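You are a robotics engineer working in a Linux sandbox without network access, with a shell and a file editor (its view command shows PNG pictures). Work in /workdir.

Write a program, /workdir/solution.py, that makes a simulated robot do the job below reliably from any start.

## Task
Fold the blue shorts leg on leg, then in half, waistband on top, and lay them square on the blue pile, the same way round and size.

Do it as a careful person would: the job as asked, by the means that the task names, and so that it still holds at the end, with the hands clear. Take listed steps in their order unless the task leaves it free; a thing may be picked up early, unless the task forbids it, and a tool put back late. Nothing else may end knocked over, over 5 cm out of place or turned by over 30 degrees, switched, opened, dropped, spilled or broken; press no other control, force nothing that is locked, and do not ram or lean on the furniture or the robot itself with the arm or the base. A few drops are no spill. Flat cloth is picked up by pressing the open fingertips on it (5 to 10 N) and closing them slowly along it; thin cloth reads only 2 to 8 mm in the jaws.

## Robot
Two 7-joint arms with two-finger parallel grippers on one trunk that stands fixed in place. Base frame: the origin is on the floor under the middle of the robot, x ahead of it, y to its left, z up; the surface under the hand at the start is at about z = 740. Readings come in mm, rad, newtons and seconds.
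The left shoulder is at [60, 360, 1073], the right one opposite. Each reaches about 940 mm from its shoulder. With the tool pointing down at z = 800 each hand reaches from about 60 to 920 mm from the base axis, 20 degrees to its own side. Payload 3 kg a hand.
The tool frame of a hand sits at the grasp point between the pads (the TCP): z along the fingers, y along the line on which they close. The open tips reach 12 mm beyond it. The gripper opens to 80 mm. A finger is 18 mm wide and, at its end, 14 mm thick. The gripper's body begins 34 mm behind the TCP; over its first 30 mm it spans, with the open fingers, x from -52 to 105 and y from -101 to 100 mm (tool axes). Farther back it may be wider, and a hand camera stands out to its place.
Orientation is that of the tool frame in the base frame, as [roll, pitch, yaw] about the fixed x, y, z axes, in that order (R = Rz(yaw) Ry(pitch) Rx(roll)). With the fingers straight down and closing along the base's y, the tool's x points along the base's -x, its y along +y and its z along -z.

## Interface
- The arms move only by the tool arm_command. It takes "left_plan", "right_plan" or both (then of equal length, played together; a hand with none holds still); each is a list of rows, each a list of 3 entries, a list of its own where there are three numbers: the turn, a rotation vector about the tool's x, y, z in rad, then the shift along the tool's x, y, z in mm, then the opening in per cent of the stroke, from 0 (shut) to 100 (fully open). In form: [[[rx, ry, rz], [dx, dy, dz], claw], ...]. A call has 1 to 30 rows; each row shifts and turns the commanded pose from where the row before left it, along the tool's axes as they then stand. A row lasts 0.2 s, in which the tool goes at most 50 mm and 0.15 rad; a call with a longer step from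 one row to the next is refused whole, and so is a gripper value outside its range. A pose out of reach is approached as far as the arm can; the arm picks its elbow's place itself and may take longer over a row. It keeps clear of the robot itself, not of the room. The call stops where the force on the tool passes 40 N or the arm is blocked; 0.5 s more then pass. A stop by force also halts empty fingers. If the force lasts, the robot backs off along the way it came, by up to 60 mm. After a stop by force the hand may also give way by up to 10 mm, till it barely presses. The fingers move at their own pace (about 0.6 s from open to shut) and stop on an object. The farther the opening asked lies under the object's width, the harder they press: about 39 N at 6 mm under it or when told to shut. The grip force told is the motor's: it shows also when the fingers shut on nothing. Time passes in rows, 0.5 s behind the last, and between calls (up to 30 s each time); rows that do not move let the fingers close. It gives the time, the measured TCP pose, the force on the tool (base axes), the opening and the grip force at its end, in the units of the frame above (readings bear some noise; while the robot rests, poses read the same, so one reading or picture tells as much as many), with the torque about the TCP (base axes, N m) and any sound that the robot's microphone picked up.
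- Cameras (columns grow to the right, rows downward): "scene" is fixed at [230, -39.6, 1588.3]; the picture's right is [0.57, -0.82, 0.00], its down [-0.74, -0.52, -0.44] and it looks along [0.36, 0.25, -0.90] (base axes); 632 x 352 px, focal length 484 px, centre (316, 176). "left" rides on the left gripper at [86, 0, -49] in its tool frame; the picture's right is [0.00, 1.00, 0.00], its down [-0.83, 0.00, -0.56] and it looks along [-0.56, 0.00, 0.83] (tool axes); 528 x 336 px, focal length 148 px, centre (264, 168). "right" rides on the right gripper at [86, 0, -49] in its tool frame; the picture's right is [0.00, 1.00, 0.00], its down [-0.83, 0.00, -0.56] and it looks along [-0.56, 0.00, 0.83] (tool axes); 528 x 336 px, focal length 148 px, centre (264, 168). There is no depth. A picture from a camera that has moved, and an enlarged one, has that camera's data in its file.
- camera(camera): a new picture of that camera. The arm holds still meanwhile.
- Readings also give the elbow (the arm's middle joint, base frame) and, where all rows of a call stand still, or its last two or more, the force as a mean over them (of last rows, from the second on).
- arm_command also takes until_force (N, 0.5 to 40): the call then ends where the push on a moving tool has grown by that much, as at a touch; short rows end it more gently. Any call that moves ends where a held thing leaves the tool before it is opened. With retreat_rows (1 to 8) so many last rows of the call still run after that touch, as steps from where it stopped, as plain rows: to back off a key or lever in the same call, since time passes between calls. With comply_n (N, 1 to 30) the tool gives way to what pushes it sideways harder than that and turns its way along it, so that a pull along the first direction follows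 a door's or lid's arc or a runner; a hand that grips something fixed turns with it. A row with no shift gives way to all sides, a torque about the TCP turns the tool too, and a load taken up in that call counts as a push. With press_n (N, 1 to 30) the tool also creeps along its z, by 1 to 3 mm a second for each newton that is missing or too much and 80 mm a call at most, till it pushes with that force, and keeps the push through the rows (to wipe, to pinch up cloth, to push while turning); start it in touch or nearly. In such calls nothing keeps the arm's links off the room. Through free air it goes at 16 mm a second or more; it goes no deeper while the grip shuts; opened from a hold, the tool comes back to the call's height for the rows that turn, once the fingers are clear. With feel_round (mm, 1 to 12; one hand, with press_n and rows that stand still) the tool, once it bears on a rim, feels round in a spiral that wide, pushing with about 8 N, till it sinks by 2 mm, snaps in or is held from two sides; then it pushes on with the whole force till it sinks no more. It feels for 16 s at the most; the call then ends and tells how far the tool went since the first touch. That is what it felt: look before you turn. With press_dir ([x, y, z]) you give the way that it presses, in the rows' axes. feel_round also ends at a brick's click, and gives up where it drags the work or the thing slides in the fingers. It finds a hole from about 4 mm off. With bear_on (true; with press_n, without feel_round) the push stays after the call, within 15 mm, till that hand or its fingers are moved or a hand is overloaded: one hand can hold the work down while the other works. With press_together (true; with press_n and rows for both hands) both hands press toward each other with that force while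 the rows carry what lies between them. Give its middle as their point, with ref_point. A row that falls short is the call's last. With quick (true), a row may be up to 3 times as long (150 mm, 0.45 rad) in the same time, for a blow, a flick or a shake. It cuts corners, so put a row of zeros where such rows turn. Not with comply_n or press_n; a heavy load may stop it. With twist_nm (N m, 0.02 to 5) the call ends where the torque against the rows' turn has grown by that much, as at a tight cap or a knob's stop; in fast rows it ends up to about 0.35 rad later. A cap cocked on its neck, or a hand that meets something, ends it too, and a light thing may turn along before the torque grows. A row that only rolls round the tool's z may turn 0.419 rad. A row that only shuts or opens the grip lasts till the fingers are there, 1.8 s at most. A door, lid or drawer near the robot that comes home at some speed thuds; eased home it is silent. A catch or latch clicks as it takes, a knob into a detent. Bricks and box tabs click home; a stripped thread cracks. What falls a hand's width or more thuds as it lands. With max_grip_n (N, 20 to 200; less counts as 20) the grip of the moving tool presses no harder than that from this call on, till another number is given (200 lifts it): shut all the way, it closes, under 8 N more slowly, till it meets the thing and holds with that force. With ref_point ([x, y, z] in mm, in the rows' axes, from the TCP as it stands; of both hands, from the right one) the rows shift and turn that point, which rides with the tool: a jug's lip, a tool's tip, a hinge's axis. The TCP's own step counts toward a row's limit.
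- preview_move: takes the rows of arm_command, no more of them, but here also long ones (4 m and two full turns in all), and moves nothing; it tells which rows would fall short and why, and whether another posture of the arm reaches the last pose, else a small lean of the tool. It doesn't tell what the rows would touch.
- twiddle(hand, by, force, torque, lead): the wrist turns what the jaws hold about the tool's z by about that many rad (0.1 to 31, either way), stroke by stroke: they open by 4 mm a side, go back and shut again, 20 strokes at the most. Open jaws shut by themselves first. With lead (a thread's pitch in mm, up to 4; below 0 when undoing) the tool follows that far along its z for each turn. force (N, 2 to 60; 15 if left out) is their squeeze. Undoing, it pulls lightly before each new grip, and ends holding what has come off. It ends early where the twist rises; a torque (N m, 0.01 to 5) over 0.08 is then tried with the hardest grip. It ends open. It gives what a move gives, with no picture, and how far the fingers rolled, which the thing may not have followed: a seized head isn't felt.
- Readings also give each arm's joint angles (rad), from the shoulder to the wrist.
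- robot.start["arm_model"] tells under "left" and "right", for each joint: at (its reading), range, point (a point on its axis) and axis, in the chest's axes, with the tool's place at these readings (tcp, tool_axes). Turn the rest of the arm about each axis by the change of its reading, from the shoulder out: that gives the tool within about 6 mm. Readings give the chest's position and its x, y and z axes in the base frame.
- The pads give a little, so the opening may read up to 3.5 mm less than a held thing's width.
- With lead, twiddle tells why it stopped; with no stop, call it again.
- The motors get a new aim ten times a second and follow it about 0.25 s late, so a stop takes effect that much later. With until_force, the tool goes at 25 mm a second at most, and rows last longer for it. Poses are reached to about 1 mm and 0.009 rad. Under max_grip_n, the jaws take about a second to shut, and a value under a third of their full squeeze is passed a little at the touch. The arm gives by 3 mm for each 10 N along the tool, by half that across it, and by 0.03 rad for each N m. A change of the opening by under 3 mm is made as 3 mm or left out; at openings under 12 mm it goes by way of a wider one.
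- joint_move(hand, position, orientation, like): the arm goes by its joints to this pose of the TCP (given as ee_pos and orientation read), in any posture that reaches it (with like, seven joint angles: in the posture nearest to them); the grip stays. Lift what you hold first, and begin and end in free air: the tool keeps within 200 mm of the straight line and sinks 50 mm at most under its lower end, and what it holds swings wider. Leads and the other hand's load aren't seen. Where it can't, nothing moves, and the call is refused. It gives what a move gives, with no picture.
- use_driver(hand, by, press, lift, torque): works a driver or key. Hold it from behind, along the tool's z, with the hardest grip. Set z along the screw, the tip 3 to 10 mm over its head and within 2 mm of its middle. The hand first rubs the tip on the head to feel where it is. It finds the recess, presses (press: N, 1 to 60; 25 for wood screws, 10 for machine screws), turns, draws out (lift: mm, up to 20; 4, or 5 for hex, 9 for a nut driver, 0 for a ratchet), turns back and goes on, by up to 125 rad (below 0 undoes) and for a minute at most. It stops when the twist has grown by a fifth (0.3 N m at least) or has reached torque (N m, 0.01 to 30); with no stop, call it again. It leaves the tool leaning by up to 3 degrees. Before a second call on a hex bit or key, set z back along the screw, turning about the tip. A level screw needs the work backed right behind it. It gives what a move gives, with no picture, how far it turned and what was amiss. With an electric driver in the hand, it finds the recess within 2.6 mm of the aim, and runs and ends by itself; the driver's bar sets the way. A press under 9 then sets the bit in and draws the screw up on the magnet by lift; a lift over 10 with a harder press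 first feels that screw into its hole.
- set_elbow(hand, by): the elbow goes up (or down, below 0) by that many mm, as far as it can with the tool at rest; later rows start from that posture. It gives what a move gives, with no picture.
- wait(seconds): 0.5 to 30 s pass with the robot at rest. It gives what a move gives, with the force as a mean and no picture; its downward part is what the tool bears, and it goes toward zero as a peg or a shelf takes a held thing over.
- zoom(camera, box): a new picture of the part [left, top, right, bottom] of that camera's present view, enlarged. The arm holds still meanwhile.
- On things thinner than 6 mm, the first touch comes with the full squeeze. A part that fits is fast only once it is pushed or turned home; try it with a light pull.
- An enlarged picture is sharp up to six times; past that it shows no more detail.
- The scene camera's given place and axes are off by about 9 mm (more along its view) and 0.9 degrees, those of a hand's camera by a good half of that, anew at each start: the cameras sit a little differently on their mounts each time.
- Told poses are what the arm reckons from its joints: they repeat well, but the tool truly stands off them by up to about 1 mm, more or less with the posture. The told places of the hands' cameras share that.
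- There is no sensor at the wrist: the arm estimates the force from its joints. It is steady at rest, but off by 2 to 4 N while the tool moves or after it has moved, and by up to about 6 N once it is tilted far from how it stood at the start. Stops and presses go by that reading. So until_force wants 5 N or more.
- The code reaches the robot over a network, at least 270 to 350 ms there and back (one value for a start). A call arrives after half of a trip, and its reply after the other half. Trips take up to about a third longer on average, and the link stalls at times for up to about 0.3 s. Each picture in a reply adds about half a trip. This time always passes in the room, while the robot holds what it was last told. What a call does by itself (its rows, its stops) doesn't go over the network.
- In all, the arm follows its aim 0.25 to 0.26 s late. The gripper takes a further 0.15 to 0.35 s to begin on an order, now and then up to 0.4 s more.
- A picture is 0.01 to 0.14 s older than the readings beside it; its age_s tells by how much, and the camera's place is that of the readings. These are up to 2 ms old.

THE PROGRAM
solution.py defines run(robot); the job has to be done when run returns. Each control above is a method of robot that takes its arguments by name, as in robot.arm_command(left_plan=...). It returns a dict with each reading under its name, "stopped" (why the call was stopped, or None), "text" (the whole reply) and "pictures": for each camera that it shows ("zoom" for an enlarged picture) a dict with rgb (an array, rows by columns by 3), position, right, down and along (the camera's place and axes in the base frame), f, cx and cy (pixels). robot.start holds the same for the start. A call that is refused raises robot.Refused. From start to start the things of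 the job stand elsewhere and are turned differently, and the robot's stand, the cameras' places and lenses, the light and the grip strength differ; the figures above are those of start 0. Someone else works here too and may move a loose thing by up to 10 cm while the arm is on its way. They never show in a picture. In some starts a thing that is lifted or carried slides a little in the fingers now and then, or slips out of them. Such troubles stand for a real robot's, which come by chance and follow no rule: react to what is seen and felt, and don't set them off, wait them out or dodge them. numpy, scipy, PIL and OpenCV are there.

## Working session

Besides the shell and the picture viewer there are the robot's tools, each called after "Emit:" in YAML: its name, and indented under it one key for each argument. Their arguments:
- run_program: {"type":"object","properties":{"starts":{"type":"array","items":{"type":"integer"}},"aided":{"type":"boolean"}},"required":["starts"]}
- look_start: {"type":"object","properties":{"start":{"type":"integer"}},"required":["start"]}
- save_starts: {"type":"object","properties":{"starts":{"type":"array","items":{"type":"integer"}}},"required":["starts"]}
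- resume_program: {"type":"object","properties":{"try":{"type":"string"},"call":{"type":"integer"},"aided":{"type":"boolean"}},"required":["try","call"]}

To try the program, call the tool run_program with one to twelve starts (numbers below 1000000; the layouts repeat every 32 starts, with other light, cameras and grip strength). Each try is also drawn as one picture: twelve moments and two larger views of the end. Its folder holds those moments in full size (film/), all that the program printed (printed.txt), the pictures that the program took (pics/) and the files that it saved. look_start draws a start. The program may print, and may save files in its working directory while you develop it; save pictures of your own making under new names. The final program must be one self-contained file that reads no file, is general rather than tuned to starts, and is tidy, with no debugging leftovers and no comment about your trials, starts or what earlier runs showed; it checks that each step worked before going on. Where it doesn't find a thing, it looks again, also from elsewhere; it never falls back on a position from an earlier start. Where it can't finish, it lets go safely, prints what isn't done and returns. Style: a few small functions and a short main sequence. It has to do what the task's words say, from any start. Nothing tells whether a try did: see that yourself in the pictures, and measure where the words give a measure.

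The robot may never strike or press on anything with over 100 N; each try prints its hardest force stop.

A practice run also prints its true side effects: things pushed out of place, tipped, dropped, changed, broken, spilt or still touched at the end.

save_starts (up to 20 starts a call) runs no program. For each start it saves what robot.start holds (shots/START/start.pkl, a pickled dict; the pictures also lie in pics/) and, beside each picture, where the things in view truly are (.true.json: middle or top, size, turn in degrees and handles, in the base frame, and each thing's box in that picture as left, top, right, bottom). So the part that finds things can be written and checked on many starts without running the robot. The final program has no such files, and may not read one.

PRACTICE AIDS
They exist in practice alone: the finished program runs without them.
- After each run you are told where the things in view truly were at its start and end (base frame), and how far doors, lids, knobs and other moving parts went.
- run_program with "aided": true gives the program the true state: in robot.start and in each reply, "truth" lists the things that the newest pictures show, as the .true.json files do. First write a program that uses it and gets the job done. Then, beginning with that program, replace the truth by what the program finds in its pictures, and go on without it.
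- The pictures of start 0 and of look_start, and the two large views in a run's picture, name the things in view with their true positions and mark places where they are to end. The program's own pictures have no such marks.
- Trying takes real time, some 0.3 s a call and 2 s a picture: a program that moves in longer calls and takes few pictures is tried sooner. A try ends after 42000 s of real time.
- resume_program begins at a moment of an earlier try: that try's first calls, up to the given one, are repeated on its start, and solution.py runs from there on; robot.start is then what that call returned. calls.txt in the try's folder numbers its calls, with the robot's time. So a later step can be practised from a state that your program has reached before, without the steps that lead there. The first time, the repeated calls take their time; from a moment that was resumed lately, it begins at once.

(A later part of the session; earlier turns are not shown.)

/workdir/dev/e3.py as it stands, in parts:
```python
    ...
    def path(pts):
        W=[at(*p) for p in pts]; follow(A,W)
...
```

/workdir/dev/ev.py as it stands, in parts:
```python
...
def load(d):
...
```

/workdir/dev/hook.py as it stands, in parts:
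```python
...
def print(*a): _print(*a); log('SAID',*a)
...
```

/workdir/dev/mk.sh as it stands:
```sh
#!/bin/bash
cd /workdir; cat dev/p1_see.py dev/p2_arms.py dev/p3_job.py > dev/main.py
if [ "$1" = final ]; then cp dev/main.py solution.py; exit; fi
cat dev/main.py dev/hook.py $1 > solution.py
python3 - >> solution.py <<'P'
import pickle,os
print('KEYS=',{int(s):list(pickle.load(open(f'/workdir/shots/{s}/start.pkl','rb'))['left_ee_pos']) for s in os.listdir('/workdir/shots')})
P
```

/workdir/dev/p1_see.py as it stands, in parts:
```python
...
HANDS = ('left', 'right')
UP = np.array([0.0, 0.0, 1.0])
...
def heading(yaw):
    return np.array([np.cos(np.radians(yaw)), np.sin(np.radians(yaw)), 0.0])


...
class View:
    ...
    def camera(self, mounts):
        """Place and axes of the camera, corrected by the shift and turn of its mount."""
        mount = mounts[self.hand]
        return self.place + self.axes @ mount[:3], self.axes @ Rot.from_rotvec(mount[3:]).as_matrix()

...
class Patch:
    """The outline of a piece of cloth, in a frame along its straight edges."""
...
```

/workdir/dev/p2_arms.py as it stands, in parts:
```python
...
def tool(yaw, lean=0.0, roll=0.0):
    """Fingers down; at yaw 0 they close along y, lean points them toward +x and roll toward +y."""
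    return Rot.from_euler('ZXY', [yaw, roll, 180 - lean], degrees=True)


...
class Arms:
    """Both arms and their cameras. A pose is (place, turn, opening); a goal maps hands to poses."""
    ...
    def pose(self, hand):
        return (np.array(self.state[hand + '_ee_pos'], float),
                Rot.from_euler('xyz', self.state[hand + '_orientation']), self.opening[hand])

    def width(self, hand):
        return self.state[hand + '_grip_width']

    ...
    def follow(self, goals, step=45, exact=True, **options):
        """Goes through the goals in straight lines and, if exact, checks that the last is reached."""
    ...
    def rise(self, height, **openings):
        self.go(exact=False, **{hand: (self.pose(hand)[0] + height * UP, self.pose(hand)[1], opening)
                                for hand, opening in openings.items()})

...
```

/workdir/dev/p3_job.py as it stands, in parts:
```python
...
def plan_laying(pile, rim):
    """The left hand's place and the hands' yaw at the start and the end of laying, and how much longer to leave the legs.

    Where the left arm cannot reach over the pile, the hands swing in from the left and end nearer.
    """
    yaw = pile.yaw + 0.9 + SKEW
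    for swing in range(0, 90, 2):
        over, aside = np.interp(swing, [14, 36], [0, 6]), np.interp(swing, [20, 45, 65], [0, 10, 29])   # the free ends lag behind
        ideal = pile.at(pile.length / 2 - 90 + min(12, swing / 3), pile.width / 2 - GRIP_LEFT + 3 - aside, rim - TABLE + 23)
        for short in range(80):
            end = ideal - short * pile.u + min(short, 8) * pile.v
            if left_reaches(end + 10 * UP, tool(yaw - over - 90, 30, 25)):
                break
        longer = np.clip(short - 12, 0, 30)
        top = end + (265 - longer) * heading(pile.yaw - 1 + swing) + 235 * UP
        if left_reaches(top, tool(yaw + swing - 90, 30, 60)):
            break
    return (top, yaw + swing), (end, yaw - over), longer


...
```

View /workdir/dev/a.png

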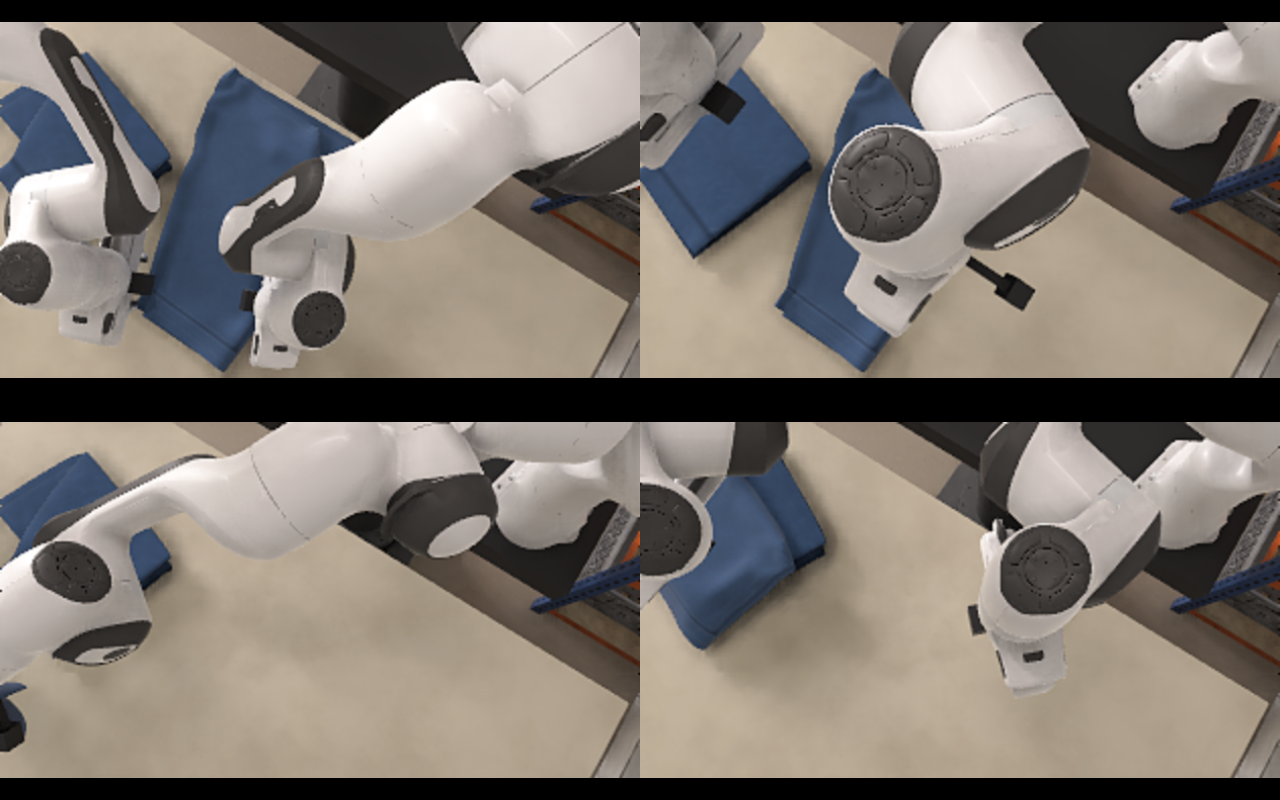

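```bash
cd /workdir; for d in runs/034_start*; do echo -n "$d: "; awk '{dt=$2-p; p=$2; if (dt>6.9) printf "call %s %.1f; ", $1, dt}' $d/calls.txt; echo; done
cat > dev/t34.py <<'P'
import numpy as np
D={321:((627,-415,-90),(692,-566),(689,-576),(756,-426),(756,-448),(751,-256)),
323:((664,-464,-114),(659,-614),(663,-620),(759,-541),(771,-548),(845,-381)),
328:((461,-464,-87),(522,-618),(537,-607),(596,-478),(589,-492),(591,-302)),
329:((523,-397,-85),(607,-547),(617,-541),(658,-400),(656,-423),(644,-230)),
330:((506,-449,-101),(540,-621),(559,-609),(638,-477),(630,-501),(660,-312)),
334:((635,-478,-110),(638,-626),(645,-645),(738,-556),(740,-554),(809,-385)),
335:((591,-346,-106),(587,-460),(605,-497),(697,-393),(711,-409),(751,-231)),
337:((638,-506,-86),(689,-670),(701,-661),(772,-515),(772,-546),(769,-361)),
339:((695,-448,-86),(759,-600),(759,-621),(820,-473),(822,-495),(815,-301)),
341:((546,-413,-105),(581,-566),(576,-584),(670,-478),(662,-486),(721,-303)),
346:((646,-454,-93),(690,-614),(693,-621),(770,-482),(769,-501),(780,-308)),
348:((661,-451,-93),(713,-614),(728,-603),(793,-474),(787,-501),(804,-317))}
R=[]
for k,v in D.items():
    x,y,a=v[0]; a=np.radians(a+90); u=np.array([np.cos(a),np.sin(a)]); w=np.array([-u[1],u[0]]); L=(np.array(v[1:])-[x,y])@np.c_[u,w]
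    if k!=335: R.append([L[:2,1].min(),*L[4]])
    print(k,k%32,' '.join('(%4.0f,%4.0f)'%tuple(p) for p in L),'hem gap %.0f'%np.hypot(*np.subtract(v[1],v[2])))
print(np.mean(R,0),np.std(R,0))
P
python3 dev/t34.py; python3 dev/ev.py 034 4 - all | sort -n
```

```text
runs/034_start321: call 57 15.7; 
runs/034_start323: call 57 7.3; 
runs/034_start328: call 57 10.7; 
runs/034_start329: call 57 6.9; 
runs/034_start330: call 57 9.5; 
runs/034_start334: call 57 11.8; 
runs/034_start335: call 57 16.4; call 71 12.0; call 81 15.1; 
runs/034_start337: call 57 20.3; 
runs/034_start339: 
runs/034_start341: call 59 11.1; 
runs/034_start346: 
runs/034_start348: call 59 21.0; 
321 1 (  65,-151) (  62,-161) ( 129, -11) ( 129, -33) ( 124, 159) hem gap 10
323 3 (  56,-139) (  63,-143) ( 118, -32) ( 132, -33) ( 132, 149) hem gap 7
328 8 (  53,-157) (  68,-147) ( 134, -21) ( 126, -35) ( 138, 155) hem gap 19
329 9 (  71,-157) (  81,-152) ( 134, -15) ( 130, -37) ( 135, 156) hem gap 12
330 10 (  66,-162) (  83,-147) ( 135,  -2) ( 132, -27) ( 125, 164) hem gap 22
334 14 (  53,-138) (  67,-154) ( 123, -38) ( 125, -36) ( 132, 147) hem gap 20
335 15 (  28,-111) (  55,-141) ( 115, -16) ( 133, -27) ( 122, 155) hem gap 41
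337 17 (  39,-167) (  52,-159) ( 133, -18) ( 131, -49) ( 141, 136) hem gap 15
339 19 (  53,-156) (  52,-177) ( 123, -34) ( 123, -56) ( 130, 138) hem gap 21
341 21 (  73,-139) (  73,-157) ( 137, -31) ( 131, -40) ( 141, 152) hem gap 19
346 26 (  52,-157) (  56,-164) ( 125, -21) ( 125, -40) ( 126, 153) hem gap 8
348 28 (  60,-160) (  75,-148) ( 133, -16) ( 128, -43) ( 136, 141) hem gap 19
[-159.95351854  132.63695636  149.94957679] [8.12997629 5.72756523 8.39550467]
321 087_right.png rim 764 L 269 W 302 edge 264 slant 5 outline s -2..272 t -171..163
323 086_right.png rim 765 L 268 W 303 edge 188 slant 5 outline s -42..268 t -153..163
323 096_right.png rim 765 L 268 W 303 edge 268 slant -1 outline s -12..276 t -153..148
328 086_right.png rim 769 L 265 W 298 edge 263 slant -1 outline s -6..273 t -159..157
329 087_right.png rim 766 L 266 W 299 edge 266 slant 0 outline s -2..273 t -160..159
330 087_right.png rim 763 L 269 W 304 edge 265 slant 3 outline s -1..273 t -167..168
334 093_right.png rim 762 L 271 W 303 edge 247 slant -1 outline s -20..270 t -163..150
334 104_right.png rim 762 L 271 W 303 edge 270 slant -4 outline s -9..276 t -163..148
335 086_right.png rim 764 L 269 W 304 edge 272 slant 11 outline s -78..260 t -176..146
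335 088_right.png rim 764 L 269 W 304 edge 270 slant 10 outline s -79..259 t -176..147
335 098_right.png rim 764 L 269 W 304 edge 267 slant 18 outline s -92..262 t -182..139
335 100_right.png rim 764 L 269 W 304 edge 279 slant -6 outline s -92..260 t -182..142
335 110_right.png rim 764 L 269 W 304 edge 281 slant 1 outline s -89..259 t -181..150
335 112_right.png rim 764 L 269 W 304 edge 276 slant 1 outline s -90..257 t -182..149
337 085_right.png rim 767 L 266 W 292 edge 230 slant 4 outline s -27..265 t -166..154
337 097_right.png rim 767 L 266 W 292 edge 272 slant -2 outline s -5..278 t -166..149
339 087_right.png rim 766 L 269 W 301 edge 263 slant 0 outline s -16..270 t -185..150
341 090_right.png rim 765 L 269 W 302 edge 273 slant -3 outline s 0..283 t -163..154
346 086_right.png rim 762 L 272 W 305 edge 265 slant 2 outline s -10..272 t -177..157
348 088_right.png rim 765 L 268 W 302 edge 248 slant 6 outline s -11..268 t -169..166
348 100_right.png rim 765 L 268 W 302 edge 272 slant -1 outline s -2..278 t -169..149
```

View /workdir/dev/a.png

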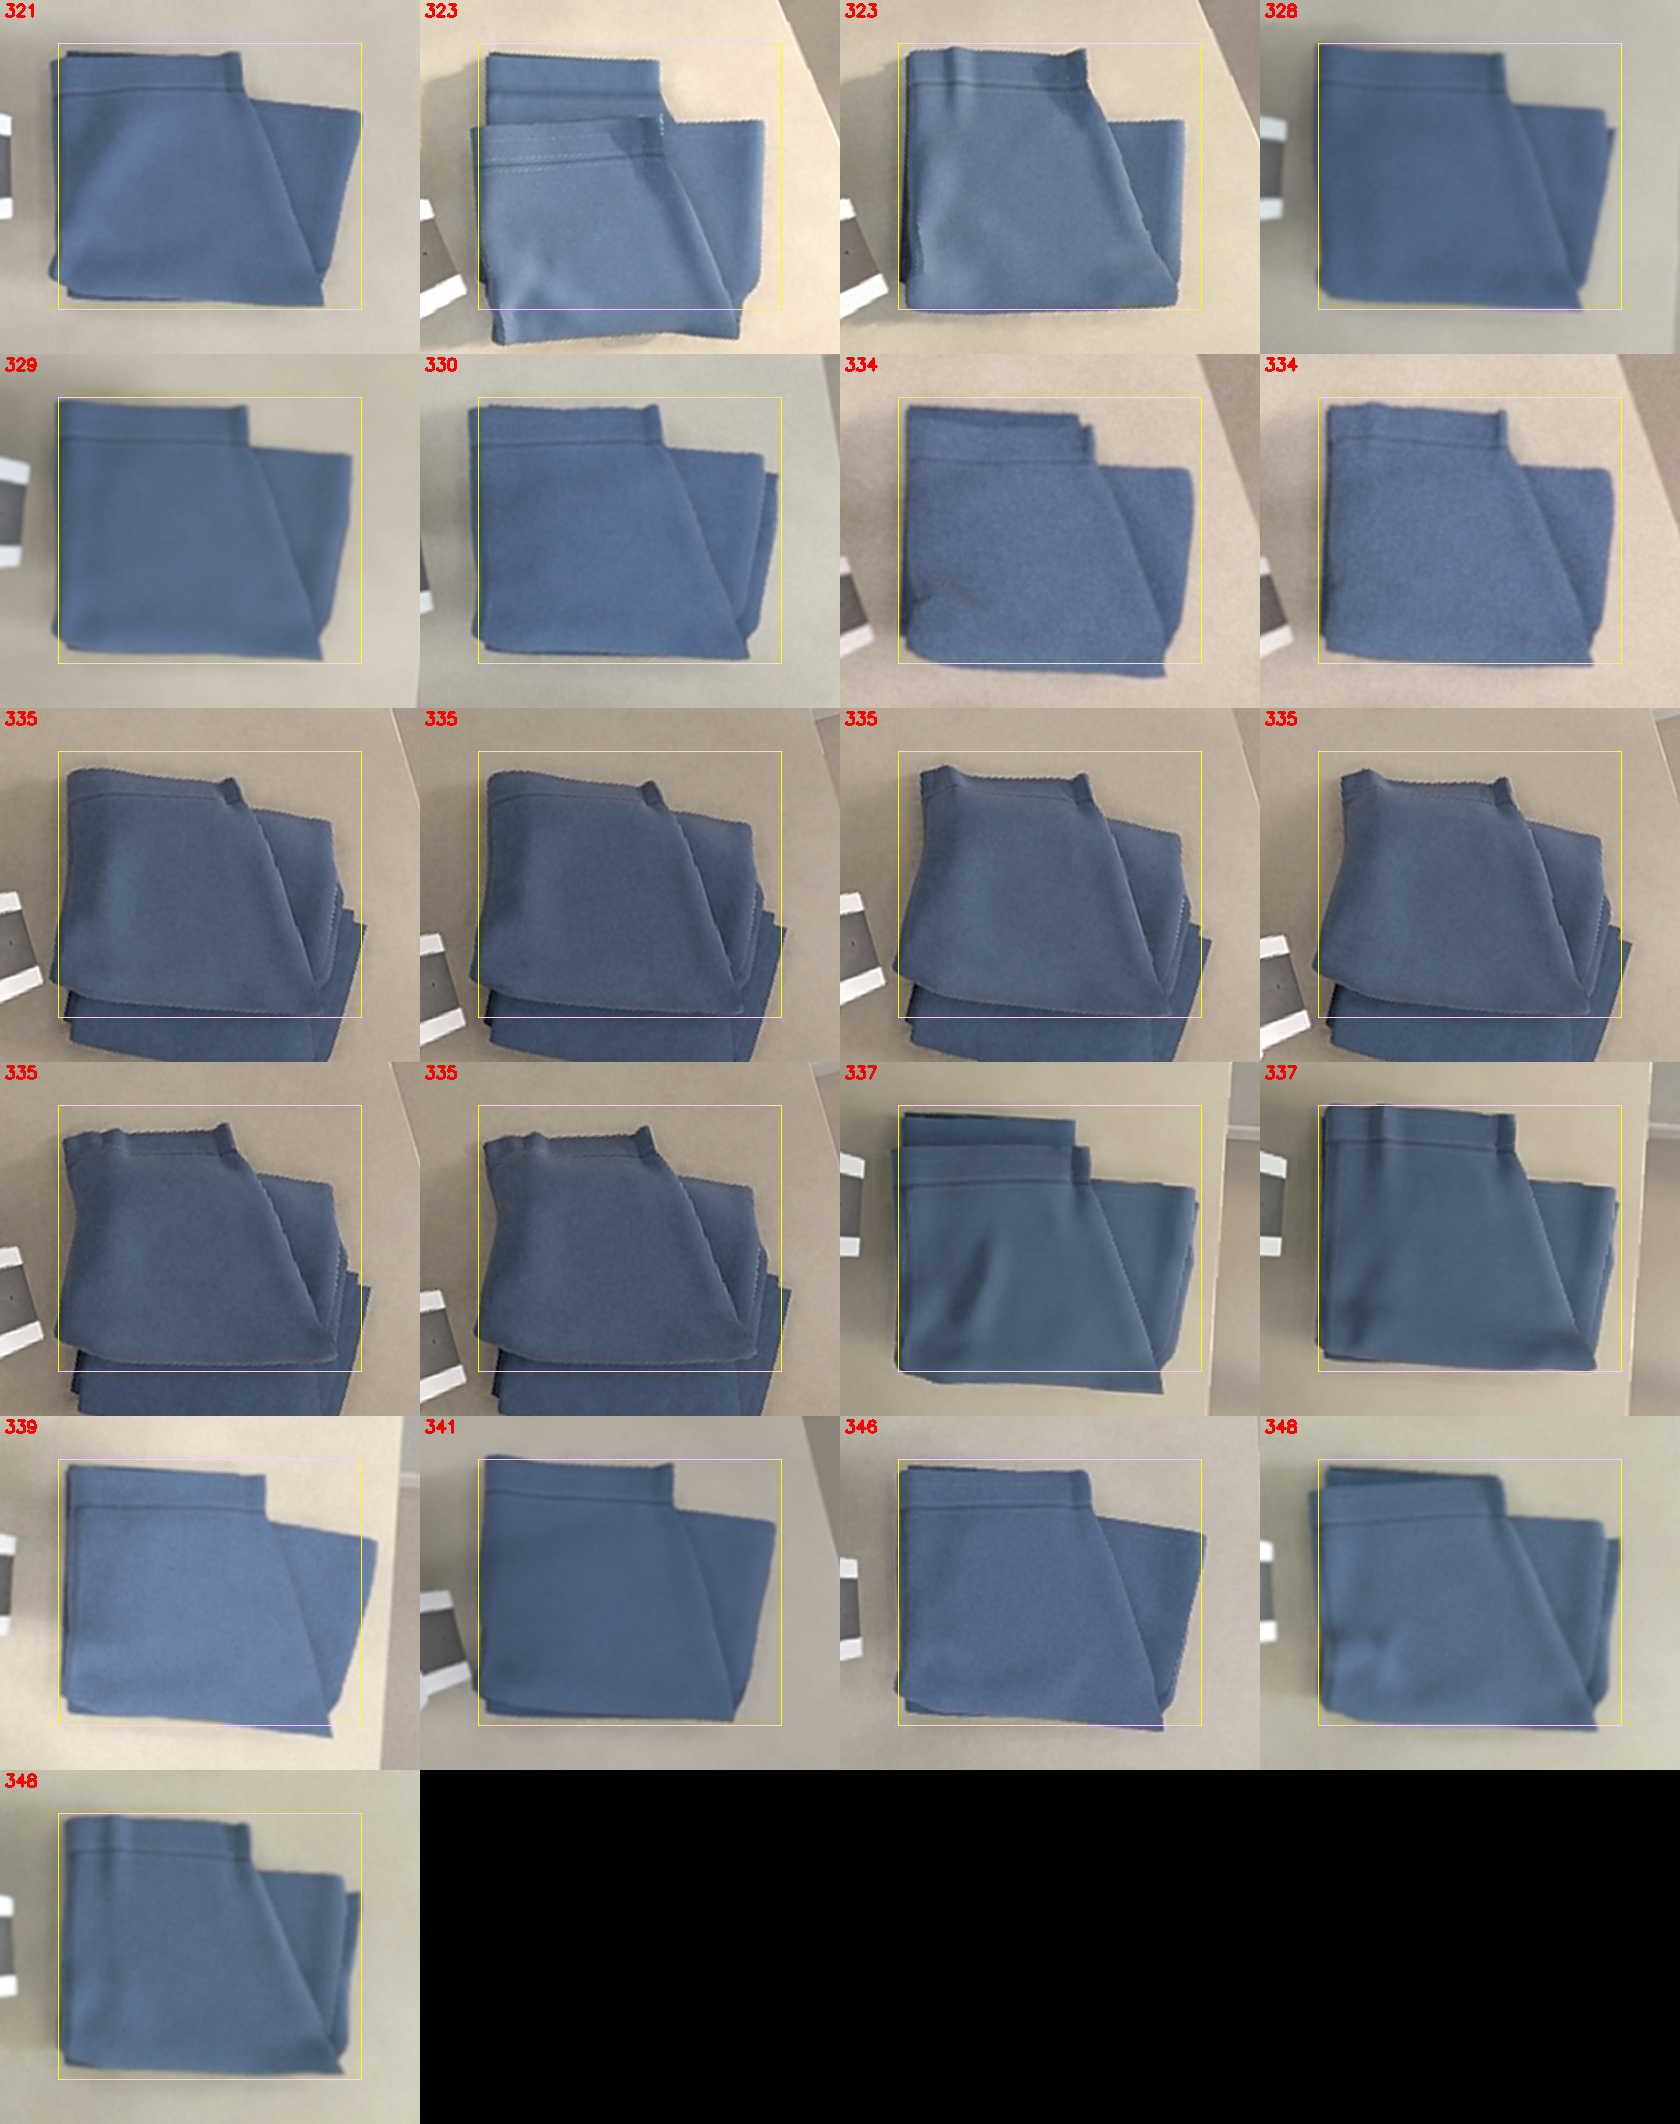

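```bash
cd /workdir; cp solution.py dev/old/solution_034.py; cp dev/p3_job.py dev/old/p3_job_034.py; cat dev/hook.py; echo ------; cat dev/v0.py; ls dev | tr '\n' ' '; python3 - <<'P'
import pickle,sys,numpy as np
sys.path.insert(0,'dev')
m,pile,rim,k=pickle.load(open('runs/034_start335/ev.pkl','rb'))
print(m,pile.origin,pile.yaw,pile.length,pile.width,rim)
P
```

```text
# ================= development wrapper
import pickle, time, zlib, traceback
def log(*a):
    s=' '.join(str(np.round(x,1).tolist()) if isinstance(x,(np.ndarray,float,np.floating)) else str(x) for x in a)
    with open('log.txt','a') as f: f.write(s+'\n')
def ri(x): return np.round(np.array(x,float)).astype(int).tolist()
DEV={'stage':'start','n':0,'truth':None,'calls':0}
class Spy:
    def __init__(s,r): s.r=r; s.start=r.start; s.Refused=r.Refused
    def __getattr__(s,k): return getattr(s.r,k)
    def arm_command(s,**k):
        L=s.r.arm_command(**k); DEV['calls']+=1
        log('   ',DEV['calls'],DEV['stage'],{a:b for a,b in k.items() if not a.endswith('plan')} or '',*[f"| {ri(L[h+'_ee_pos'])} F{ri(L[h+'_wrist_force'])} w{L[h+'_grip_width']}" for h in HANDS],('STOP '+L['stopped'][:90]) if L['stopped'] else '')
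        with open('joints.txt','a') as f: f.write(f"{DEV['calls']} {DEV['stage']} "+' '.join(str(np.round(L[h+'_joint angles'],2).tolist())+str(ri(L[h+'_elbow'])) for h in HANDS)+' '+L['text'][:L['text'].find('clock')][:300].replace('\n',' ')+'\n')
        return L
    def camera(s,camera,tag=None):
        r=s.r.camera(camera=camera); p=dict(r['pictures'][camera]); DEV['n']+=1; DEV['calls']+=1
        name=f"v{DEV['n']:02d}_{tag or DEV['stage']+'-'+camera[0]}"; p['hand']=camera; p['mounts']=DEV['arms'].mounts
        cv2.imwrite(name+'.png',p['rgb'][:,:,::-1]); pickle.dump(p,open(name+'.pkl','wb'))
        for t in r.get('truth',[]):
            if t['name']=='blue shorts': DEV['truth']=t
            if t['name'].startswith('folded') and t['centre'][2]>756: DEV['pile']=t
        return r
def _wrap(name,after=None):
    f=globals()[name]
    def g(*a,**k):
        old=DEV['stage']; DEV['stage']=name.split('_')[-1] if name.startswith(('measure','check')) else name.split('_')[0]
        if name=='fold_onto_pile': DEV['stage']='carry'
        if old=='stack': DEV['stage']='stack'
        try: r=f(*a,**k)
        finally: DEV['stage']=old
        if after: after(r,*a)
        return r
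    globals()[name]=g
def _p(p): return f'o{ri(p.origin[:2])} yaw {p.yaw} size {ri([p.length,p.width])}'
def _corners(p):
    T=DEV['truth']
    if not T: return ''
    C=np.array(T['own_corners']+[T['neck']],float); return ri(np.c_[p.local(C),C[:,2]]),T['top_z']
def _pile(r,*a):
    P=DEV.get('pile'); log('PILE',_p(r[0]),'rim',r[1],(ri(r[0].local(np.array(P['centre']))-[r[0].length/2,0]),P['yaw']+90,P['centre']) if P else '')
    DEV['piles']=DEV.get('piles',[])+[r]; pickle.dump([(p.outline,z) for p,z in DEV['piles']],open('piles.pkl','wb'))
    if len(DEV['piles'])>1:
        p=DEV['piles'][0][0]; b,c=p.local(p.outline),p.local(r[0].outline)
        log('OVER far,left',ri(c.max(0)-b.max(0)),'near,right',ri(b.min(0)-c.min(0)),_corners(p))
_wrap('survey',lambda r,A:log('SURVEY',_p(r[0]),_p(r[1]),ri(A.mounts['left'][:3]),ri(A.mounts['right'][:3])))
_wrap('square_shorts',lambda r,*a:(DEV.update(flat=r),log('SQUARE',_p(r),_corners(r))))
def _folded(r,A,S):
    if globals().get('PEEK'):
        DEV['stage']='raw'; A.look(right=eye(S.middle-[0,200,0],400,90,-6),left=(S.at(330,260,200),tool(-90),0)) if 0 else (A.go(left=(S.at(330,260,200),tool(-90),0)),A.look(right=eye(S.middle-[0,200,0],400,90,-6))); DEV['stage']='start'
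    log('FOLDED',time.time()-DEV['t0'],_corners(S))
_wrap('fold_leg_on_leg',_folded); _wrap('smooth')
_wrap('check_strip',lambda r,*a:log('STRIP',_p(r),_corners(DEV['flat']),ri([r.sides(20),r.sides(212),r.sides(252),r.sides(r.length-20)])))
_wrap('fold_onto_pile',lambda r,*a:log('LAID',time.time()-DEV['t0']))
_wrap('check_stack'); _wrap('measure_pile',_pile)
_wrap('plan_laying',lambda r,P,rim:log('PLAN',round(r[0][1]-P.yaw+2),r[2],ri(P.local(r[1][0])),ri(P.local(r[0][0]))))
_wrap('waistband',lambda r,*a:log('BAND',*r))
_find=find
def find(A,look,pt,z,*b):
    r=_find(A,look,pt,z,*b)
    if DEV['stage']=='stack': _pile((r[0],z))
    return r
_held=check_held
def check_held(A):
    _held(A)
    if DEV['stage']=='carry' and globals().get('PEEK'):
        DEV['hang']=DEV.get('hang',0)+1; A.robot.camera('left',f"hang{DEV['hang']}")
        l,r=A.pose('left')[0],A.pose('right')[0]; v=(l-r)*[1,1,0]; v/=np.linalg.norm(v); T=DEV['truth']
        if T: log('HANG',DEV['hang'],ri((np.array(T['own_corners']+[T['neck']])-l)@np.c_[np.cross(v,UP),v,UP]))
_pinch=Arms.pinch
def _pinch2(s,goal,*a): _pinch(s,goal,*a); log('PINCH',{h:s.width(h) for h in goal})
Arms.pinch=_pinch2
_init=Arms.__init__
def _init2(s,r): _init(s,r); DEV['arms']=s
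Arms.__init__=_init2
def key(start): return min(KEYS,key=lambda s:np.linalg.norm(np.array(KEYS[s])-start['left_ee_pos'])) if 'KEYS' in globals() else None
_run=run; _print=print
def print(*a): _print(*a); log('SAID',*a)
def run(robot):
    DEV['t0']=time.time(); k=key(robot.start); log('KEY',k)
    v=variant(k) if 'variant' in globals() else {}
    globals().update(v); log('VARIANT',v)
    try: _run(Spy(robot))
    except Exception: log('ERROR',traceback.format_exc()); raise
    log('END',time.time()-DEV['t0'],DEV['arms'].state['clock'])
------

_r.py _x.py a.png b.png d3.py e1.py e2.py e3.py e4.py e5.py e6.py e7.py e8.py ev.py fake.py fake2.py fw.py hem.py hook.py ik.py lib.py ls.sh m0.png m1.png m2.png m3.png main.py mk.sh mkr2.py mkres.py mont.py ol.py old om.py p1_see.py p2_arms.py p3_job.py piles32.pkl pl.py pm.py r4.py rm.py rr.py see.py st.py summ.py t1.py t2.py t24.py t29.py t3.py t30.py t32.py t33.py t34.py t4.py t5.py t6.py v0.py v1.py v13.py v15.py v16.py v17.py v19.py v2.py v22.py v23.py vm.py wb.py wb2.py x1.py x2.py x3.py {'left': array([-6.21662112e-01,  1.71887628e+00,  4.09073553e+00, -1.09866590e-03,
       -1.13848513e-03, -4.78990532e-03]), 'right': array([-1.37964986e+00,  2.39519507e+00, -2.42430789e+00,  8.78234811e-04,
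        5.08270285e-03,  1.97067214e-03])} [ 463.79507065 -300.83471705    0.        ] -17.25 268.5185518765917 304.11587069962945 764.4125589391697
```

```bash
cd /workdir; cat > dev/mk335.py <<'P'
import pickle,sys,numpy as np
sys.path.insert(0,'dev')
m,pile,rim,k=pickle.load(open('runs/034_start335/ev.pkl','rb'))
src=''.join(open('dev/'+f).read() for f in ('p1_see.py','p2_arms.py','p3_job.py'))
src+=f'''

def run(robot):
    arms = Arms(robot); arms.opening = dict.fromkeys(HANDS, 0.0)
    pile = Patch(np.array({np.round(pile.outline,1).tolist()}), {pile.yaw}); rim = {rim}
    (top, top_yaw), (end, end_yaw), longer = plan_laying(pile, rim)
    span = np.linalg.norm((arms.pose('left')[0] - arms.pose('right')[0])[:2])
    def hands(place, yaw, roll, lean=30):
        other = place - span * heading(yaw + 90)
        tilt = np.interp(np.hypot(other[0] - 60, other[1] + 360), [260, 450, 600, 880], [-22, 12, 25, 58]) * min(1, roll / 25)
        return {{'left': (place, tool(yaw - 90, lean, roll), 0), 'right': (other, tool(yaw + 90, 0, -tilt), 0)}}
    def above(goal, opening=0):
        return {{hand: (place + (abs(turn.as_matrix()[2, :2]) @ [9, 14 + 0.4 * opening]) * UP, turn, opening)
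                for hand, (place, turn, _) in goal.items()}}
    def show(tag):
        r = robot.camera(camera='scene')
        st = arms.state
        print(tag, [(np.round(st[h + '_ee_pos']).tolist(), np.round(st[h + '_wrist_force']).tolist(), st[h + '_grip_width']) for h in HANDS], st['right_elbow'],
              [(t['name'][:6], np.round(t['centre']).tolist(), t.get('yaw')) for t in r.get('truth', [])])
    swing = top_yaw - end_yaw
    print('swing', swing, 'span', span)
    sag = np.interp(swing, [25, 45], [200, 0]) * UP
    way = [above(hands(end + (top - end - sag * (1 - q)) * q, end_yaw + swing * q ** 0.5, 25 + 35 * q)) for q in np.linspace(1, 0, 19)]
    show('top')
    arms.follow(way); show('laid')
    arms.follow([above(hands(end - back * heading(end_yaw) + up * UP, end_yaw, 25), opening) for back, up, opening in
                 [(5, 0, 20), (10, 0, 40), (20, 2, 60), (35, 4, 60), (55, 10, 60), (65, 40, 60), (40, 80, 60)]], exact=False)
    show('released')
    arms.rise(90, left=60, right=60); show('up')
'''
open('solution.py','w').write(src)
P
python3 dev/mk335.py
```

```text
(no output)
```

Emit:
resume_program:
  try: "034_start335"
  call: 59
  aided: true

```text
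start 335: the program ran to its end; ended at 143 s after 7 calls; force stops 0; side effects: none; picture: runs/035_start335/film.png
truly, at the start (base frame, mm): blue shorts middle [578.0, 170.0, 743.0], its own corners (two of the hem, then the upper outer ends) [[340.0, 487.0, 746.0], [340.0, -147.0, 746.0], [820.0, -28.0, 747.0], [819.0, 365.0, 751.0]], the middle of its top edge [820.0, 170.0, 742.0], 100% lying open; folded blue shorts middle [591.0, -346.0, 764.0], turned -106.0 degrees; folded blue shorts middle [592.0, -334.0, 748.0], turned -109.0 degrees
truly, at the end (base frame, mm): blue shorts middle [595.0, -320.0, 781.0], its own corners (two of the hem, then the upper outer ends) [[607.0, -514.0, 765.0], [618.0, -511.0, 781.0], [720.0, -394.0, 773.0], [705.0, -418.0, 790.0]], the middle of its top edge [763.0, -235.0, 794.0], 31% lying open; folded blue shorts middle [591.0, -346.0, 764.0], turned -106.0 degrees; folded blue shorts middle [592.0, -334.0, 748.0], turned -109.0 degrees
swing 24.18181818181818 span 214.74387069250662
top [([813.0, -184.0, 1066.0], [1.0, 4.0, -1.0], 7.6), ([827.0, -398.0, 1065.0], [0.0, -1.0, 1.0], 8.0)] [264.0, -451.9, 1310.9] [('blue s', [837.0, -283.0, 970.0], None), ('folded', [591.0, -346.0, 764.0], -106.0), ('folded', [592.0, -334.0, 748.0], -109.0)]
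laid [([551.0, -198.0, 809.0], [2.0, 2.0, -0.0], 7.2), ([474.0, -401.0, 802.0], [4.0, -0.0, 3.0], 8.0)] [210.0, -413.0, 1357.9] [('blue s', [598.0, -321.0, 784.0], None), ('folded', [591.0, -346.0, 764.0], -106.0), ('folded', [592.0, -334.0, 748.0], -109.0)]
released [([512.0, -186.0, 900.0], [1.0, 3.0, -1.0], 48.3), ([437.0, -387.0, 879.0], [-0.0, -1.0, -1.0], 48.3)] [112.9, -336.0, 1394.1] [('blue s', [595.0, -320.0, 781.0], None), ('folded', [591.0, -346.0, 764.0], -106.0), ('folded', [592.0, -334.0, 748.0], -109.0)]
up [([513.0, -185.0, 989.0], [1.0, 3.0, -1.0], 48.3), ([437.0, -387.0, 969.0], [2.0, -1.0, -1.0], 48.3)] [37.0, -278.1, 1388.0] [('blue s', [595.0, -320.0, 781.0], None), ('folded', [591.0, -346.0, 764.0], -106.0), ('folded', [592.0, -334.0, 748.0], -109.0)]
```

```bash
cd /workdir; cat > solution.py <<'P'
import numpy as np
def run(robot):
    r = robot.camera(camera='scene'); st = robot.start
    print([(np.round(st[h + '_ee_pos']).tolist(), np.round(st[h + '_wrist_force']).tolist(), st[h + '_grip_width']) for h in ('left','right')],
          [(t['name'][:6], np.round(t['centre']).tolist(), t.get('yaw')) for t in r.get('truth', [])])
    print(st['text'][:600])
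P
```

```text
(no output)
```

Emit:
resume_program:
  try: "034_start335"
  call: 60
  aided: true

```text
start 335: the program ran to its end; ended at 137 s after 1 calls; force stops 0; side effects: work shorts is still touched; picture: runs/036_start335/film.png
truly, at the start (base frame, mm): blue shorts middle [578.0, 170.0, 743.0], its own corners (two of the hem, then the upper outer ends) [[340.0, 487.0, 746.0], [340.0, -147.0, 746.0], [820.0, -28.0, 747.0], [819.0, 365.0, 751.0]], the middle of its top edge [820.0, 170.0, 742.0], 100% lying open; folded blue shorts middle [591.0, -346.0, 764.0], turned -106.0 degrees; folded blue shorts middle [592.0, -334.0, 748.0], turned -109.0 degrees
truly, at the end (base frame, mm): blue shorts middle [597.0, -321.0, 781.0], its own corners (two of the hem, then the upper outer ends) [[602.0, -459.0, 741.0], [617.0, -500.0, 746.0], [702.0, -390.0, 742.0], [701.0, -415.0, 754.0]], the middle of its top edge [758.0, -233.0, 755.0], 27% lying open; folded blue shorts middle [524.0, -350.0, 764.0], turned -116.0 degrees; folded blue shorts middle [536.0, -334.0, 748.0], turned -118.0 degrees
[([551.0, -199.0, 809.0], [1.0, 2.0, 0.0], 7.2), ([474.0, -402.0, 802.0], [5.0, -1.0, 4.0], 8.0)] [('blue s', [597.0, -321.0, 781.0], None), ('folded', [524.0, -350.0, 764.0], -116.0), ('folded', [536.0, -334.0, 748.0], -118.0)]
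clock: 136.8
left_ee_pos: [550.8, -199.4, 808.7]
left_orientation: [2.637, 0.462, 0.965]
left_wrist_force: [1.4, 1.5, 0.0]
left_ft_torque: [-0.26, 0.15, -0.15]
left_grip_width: 7.2
left_grip_force: 31.6
left_joint angles: [0.356, 0.948, 0.527, 1.765, -0.054, -0.037, -1.435]
left_elbow: [325.0, 216.8, 1198.8]
right_ee_pos: [474.4, -402.1, 801.6]
right_orientation: [-3.026, 0.002, -1.925]
right_wrist_force: [5.0, -0.7, 3.6]
right_ft_torque: [0.18, 0.08, 0.32]
right_grip_width: 8.0
right_grip_force: 28.3
right_joint angles: [-0.466, 0.26, 0.239, 2.679, -0.658, 0.119, -0.805]
right_elbow: [210.9,
```

```bash
cd /workdir; ls runs/036_start335/film runs/035_start335/film; cat runs/035_start335/calls.txt | tail -12; sed -i "s/    show('top')\n//" dev/mk335.py; python3 - <<'P'
s=open('/workdir/dev/mk335.py').read()
s=s.replace("    show('top')\n","").replace("span = np.linalg.norm((arms.pose('left')[0] - arms.pose('right')[0])[:2])","span = np.linalg.norm((arms.pose('left')[0] - arms.pose('right')[0])[:2]) + 1")
open('/workdir/dev/mk335b.py','w').write(s)
P
python3 dev/mk335b.py
```

```text
runs/035_start335/film:
00_0s.png
01_12s.png
02_26s.png
03_44s.png
04_56s.png
05_67s.png
06_85s.png
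07_97s.png
08_124s.png
09_132s.png
10_141s.png
11_143s.png

runs/036_start335/film:
00_127s.png
01_127s.png
02_137s.png
03_137s.png
04_137s.png
05_137s.png
06_137s.png
07_137s.png
08_137s.png
09_137s.png
10_137s.png
11_137s.png
55 105.5 s arm_command
56 107.7 s arm_command
57 124.1 s arm_command
58 127.3 s arm_command
59 131.9 s arm_command
60 132.3 s camera
61 137.4 s arm_command
62 137.7 s camera
63 140.3 s arm_command
64 140.6 s camera
65 142.2 s arm_command
66 142.5 s camera
```

Emit:
resume_program:
  try: "034_start335"
  call: 59
  aided: true

```text
start 335: the program ran to its end; ended at 143 s after 6 calls; force stops 0; side effects: none; picture: runs/037_start335/film.png
truly, at the start (base frame, mm): blue shorts middle [578.0, 170.0, 743.0], its own corners (two of the hem, then the upper outer ends) [[340.0, 487.0, 746.0], [340.0, -147.0, 746.0], [820.0, -28.0, 747.0], [819.0, 365.0, 751.0]], the middle of its top edge [820.0, 170.0, 742.0], 100% lying open; folded blue shorts middle [591.0, -346.0, 764.0], turned -106.0 degrees; folded blue shorts middle [592.0, -334.0, 748.0], turned -109.0 degrees
truly, at the end (base frame, mm): blue shorts middle [594.0, -320.0, 781.0], its own corners (two of the hem, then the upper outer ends) [[606.0, -515.0, 765.0], [615.0, -515.0, 784.0], [716.0, -394.0, 773.0], [705.0, -416.0, 790.0]], the middle of its top edge [762.0, -234.0, 795.0], 31% lying open; folded blue shorts middle [591.0, -346.0, 764.0], turned -106.0 degrees; folded blue shorts middle [592.0, -334.0, 748.0], turned -109.0 degrees
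swing 24.18181818181818 span 215.74387069250662
laid [([551.0, -199.0, 809.0], [0.0, 2.0, -1.0], 7.2), ([474.0, -403.0, 802.0], [4.0, 0.0, 3.0], 8.0)] [210.0, -414.0, 1357.9] [('blue s', [597.0, -321.0, 784.0], None), ('folded', [591.0, -346.0, 764.0], -106.0), ('folded', [592.0, -334.0, 748.0], -109.0)]
released [([513.0, -185.0, 899.0], [1.0, 3.0, -1.0], 48.3), ([436.0, -388.0, 879.0], [0.0, -2.0, -0.0], 48.3)] [111.9, -334.0, 1394.1] [('blue s', [594.0, -320.0, 781.0], None), ('folded', [591.0, -346.0, 764.0], -106.0), ('folded', [592.0, -334.0, 748.0], -109.0)]
up [([514.0, -184.0, 989.0], [0.0, 1.0, -0.0], 48.3), ([436.0, -387.0, 968.0], [1.0, -2.0, 0.0], 48.3)] [36.0, -276.1, 1388.0] [('blue s', [594.0, -320.0, 781.0], None), ('folded', [591.0, -346.0, 764.0], -106.0), ('folded', [592.0, -334.0, 748.0], -109.0)]
```

```bash
cd /workdir; cat > dev/mkcyc.py <<'P'
"""mkcyc.py TRY 'list of sags' : repeated laying from the top pose of a clean try"""
import pickle,sys,numpy as np
sys.path.insert(0,'dev')
m,pile,rim,k=pickle.load(open(f'runs/{sys.argv[1]}/ev.pkl','rb'))
src=''.join(open('dev/'+f).read() for f in ('p1_see.py','p2_arms.py','p3_job.py'))
src+=f'''

def run(robot):
    import time
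    arms = Arms(robot); arms.opening = dict.fromkeys(HANDS, 0.0)
    pile = Patch(np.array({np.round(pile.outline,1).tolist()}), {pile.yaw}); rim = {rim}
    (top, top_yaw), (end, end_yaw), longer = plan_laying(pile, rim)
    span = np.linalg.norm((arms.pose('left')[0] - arms.pose('right')[0])[:2])
    def hands(place, yaw, roll, lean=30):
        other = place - span * heading(yaw + 90)
        tilt = np.interp(np.hypot(other[0] - 60, other[1] + 360), [260, 450, 600, 880], [-22, 12, 25, 58]) * min(1, roll / 25)
        return {{'left': (place, tool(yaw - 90, lean, roll), 0), 'right': (other, tool(yaw + 90, 0, -tilt), 0)}}
    def above(goal, opening=0):
        return {{hand: (place + (abs(turn.as_matrix()[2, :2]) @ [9, 14 + 0.4 * opening]) * UP, turn, opening)
                for hand, (place, turn, _) in goal.items()}}
    P0 = []
    def show(tag):
        tr = robot.camera(camera='scene').get('truth', [])
        if len(tr) < 2: tr = robot.camera(camera='right').get('truth', [])
        p = [t for t in tr if t['name'].startswith('folded') and t['centre'][2] > 756]
        s = [t for t in tr if t['name'] == 'blue shorts']
        if p and not P0: P0.append(p[0])
        if not (P0 and s): print(tag, 'unseen'); return
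        c, a = np.array(P0[0]['centre']), P0[0]['yaw'] + 90
        C = np.array(s[0]['own_corners'] + [s[0]['neck']], float)
        L = np.c_[(C - c) @ np.c_[heading(a), heading(a + 90)], C[:, 2]]
        print(tag, 'pile moved', np.round(np.linalg.norm(np.array(p[0]['centre']) - c)) if p else '?', ' '.join('(%d,%d,%d)' % tuple(q) for q in L[[0, 1, 4]]),
              'gap %d' % np.linalg.norm(C[0] - C[1]), 'w', arms.width('left'), arms.width('right'))
    swing = top_yaw - end_yaw
    def path(sag):
        return [above(hands(end + (top - end - sag * UP * (1 - q)) * q, end_yaw + swing * q ** 0.5, 25 + 35 * q)) for q in np.linspace(1, 0, 19)]
    t0 = time.time(); show('top')
    for sag in {sys.argv[2]}:
        arms.follow(path(sag)); show(sag)
        arms.follow(path(-100)[::-2] + [hands(top + 30 * UP, top_yaw, 60)] * 3)
    print('real', time.time() - t0)
'''
open('solution.py','w').write(src)
P
python3 dev/mkcyc.py 034_start335 '[200,200,200,200,200,200,200,200,100,100,100,0,0,0]'
```

```text
(no output)
```

Emit:
resume_program:
  try: "034_start335"
  call: 59
  aided: true

```text
start 335: the program ran to its end; ended at 269 s after 43 calls; force stops 0; side effects: work shorts is still touched; picture: runs/038_start335/film.png
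truly, at the start (base frame, mm): blue shorts middle [578.0, 170.0, 743.0], its own corners (two of the hem, then the upper outer ends) [[340.0, 487.0, 746.0], [340.0, -147.0, 746.0], [820.0, -28.0, 747.0], [819.0, 365.0, 751.0]], the middle of its top edge [820.0, 170.0, 742.0], 100% lying open; folded blue shorts middle [591.0, -346.0, 764.0], turned -106.0 degrees; folded blue shorts middle [592.0, -334.0, 748.0], turned -109.0 degrees
truly, at the end (base frame, mm): blue shorts middle [846.0, -284.0, 962.0], its own corners (two of the hem, then the upper outer ends) [[817.0, -433.0, 867.0], [856.0, -458.0, 866.0], [845.0, -310.0, 827.0], [890.0, -332.0, 850.0]], the middle of its top edge [920.0, -179.0, 861.0], 10% lying open; folded blue shorts middle [590.0, -346.0, 764.0], turned -107.0 degrees; folded blue shorts middle [592.0, -334.0, 748.0], turned -109.0 degrees
top pile moved 0.0 (236,-24,876) (280,-31,875) (236,265,858) gap 45 w 7.6 8.0
200 pile moved 0.0 (62,-156,766) (71,-151,783) (135,156,793) gap 19 w 7.2 8.0
200 pile moved 0.0 (62,-157,763) (73,-151,782) (133,158,793) gap 22 w 7.2 8.0
200 pile moved 0.0 (68,-149,767) (73,-150,782) (126,156,789) gap 15 w 6.8 7.6
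200 pile moved 0.0 (68,-145,769) (72,-151,782) (129,154,788) gap 14 w 6.8 7.2
200 pile moved 0.0 (70,-145,768) (74,-155,783) (132,150,789) gap 18 w 6.8 7.6
200 pile moved 0.0 (69,-146,768) (73,-156,782) (138,143,792) gap 17 w 6.8 7.2
200 pile moved 0.0 (73,-143,767) (76,-154,778) (140,145,794) gap 16 w 6.8 7.6
200 pile moved 0.0 (68,-144,768) (73,-154,778) (137,143,795) gap 15 w 6.8 7.2
100 pile moved 0.0 (76,-137,765) (83,-148,775) (128,159,789) gap 16 w 6.8 8.0
100 pile moved 1.0 (75,-138,767) (79,-150,774) (131,153,791) gap 14 w 6.8 7.6
100 pile moved 1.0 (74,-137,767) (80,-149,773) (131,154,791) gap 14 w 6.5 7.6
0 pile moved 1.0 (74,-134,768) (81,-146,777) (131,152,790) gap 16 w 6.5 7.2
0 pile moved 1.0 (73,-137,768) (80,-145,777) (134,147,791) gap 14 w 6.5 7.2
0 pile moved 1.0 (70,-137,770) (77,-148,781) (134,147,790) gap 16 w 6.5 7.2
real 5451.99285197258
```

```bash
cd /workdir; sed -i 's/np.interp(swing, \[20, 45, 65\], \[0, 10, 29\])/np.interp(swing, [20, 45, 65], [0, 4, 29])/' dev/p3_job.py; diff dev/old/p3_job_034.py dev/p3_job.py; dev/mk.sh final; python3 -c "import solution"; wc solution.py
```

```text
153c153
<         over, aside = np.interp(swing, [14, 36], [0, 6]), np.interp(swing, [20, 45, 65], [0, 10, 29])   # the free ends lag behind
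---
>         over, aside = np.interp(swing, [14, 36], [0, 6]), np.interp(swing, [20, 45, 65], [0, 4, 29])   # the free ends lag behind
  598  4203 31370 solution.py
```

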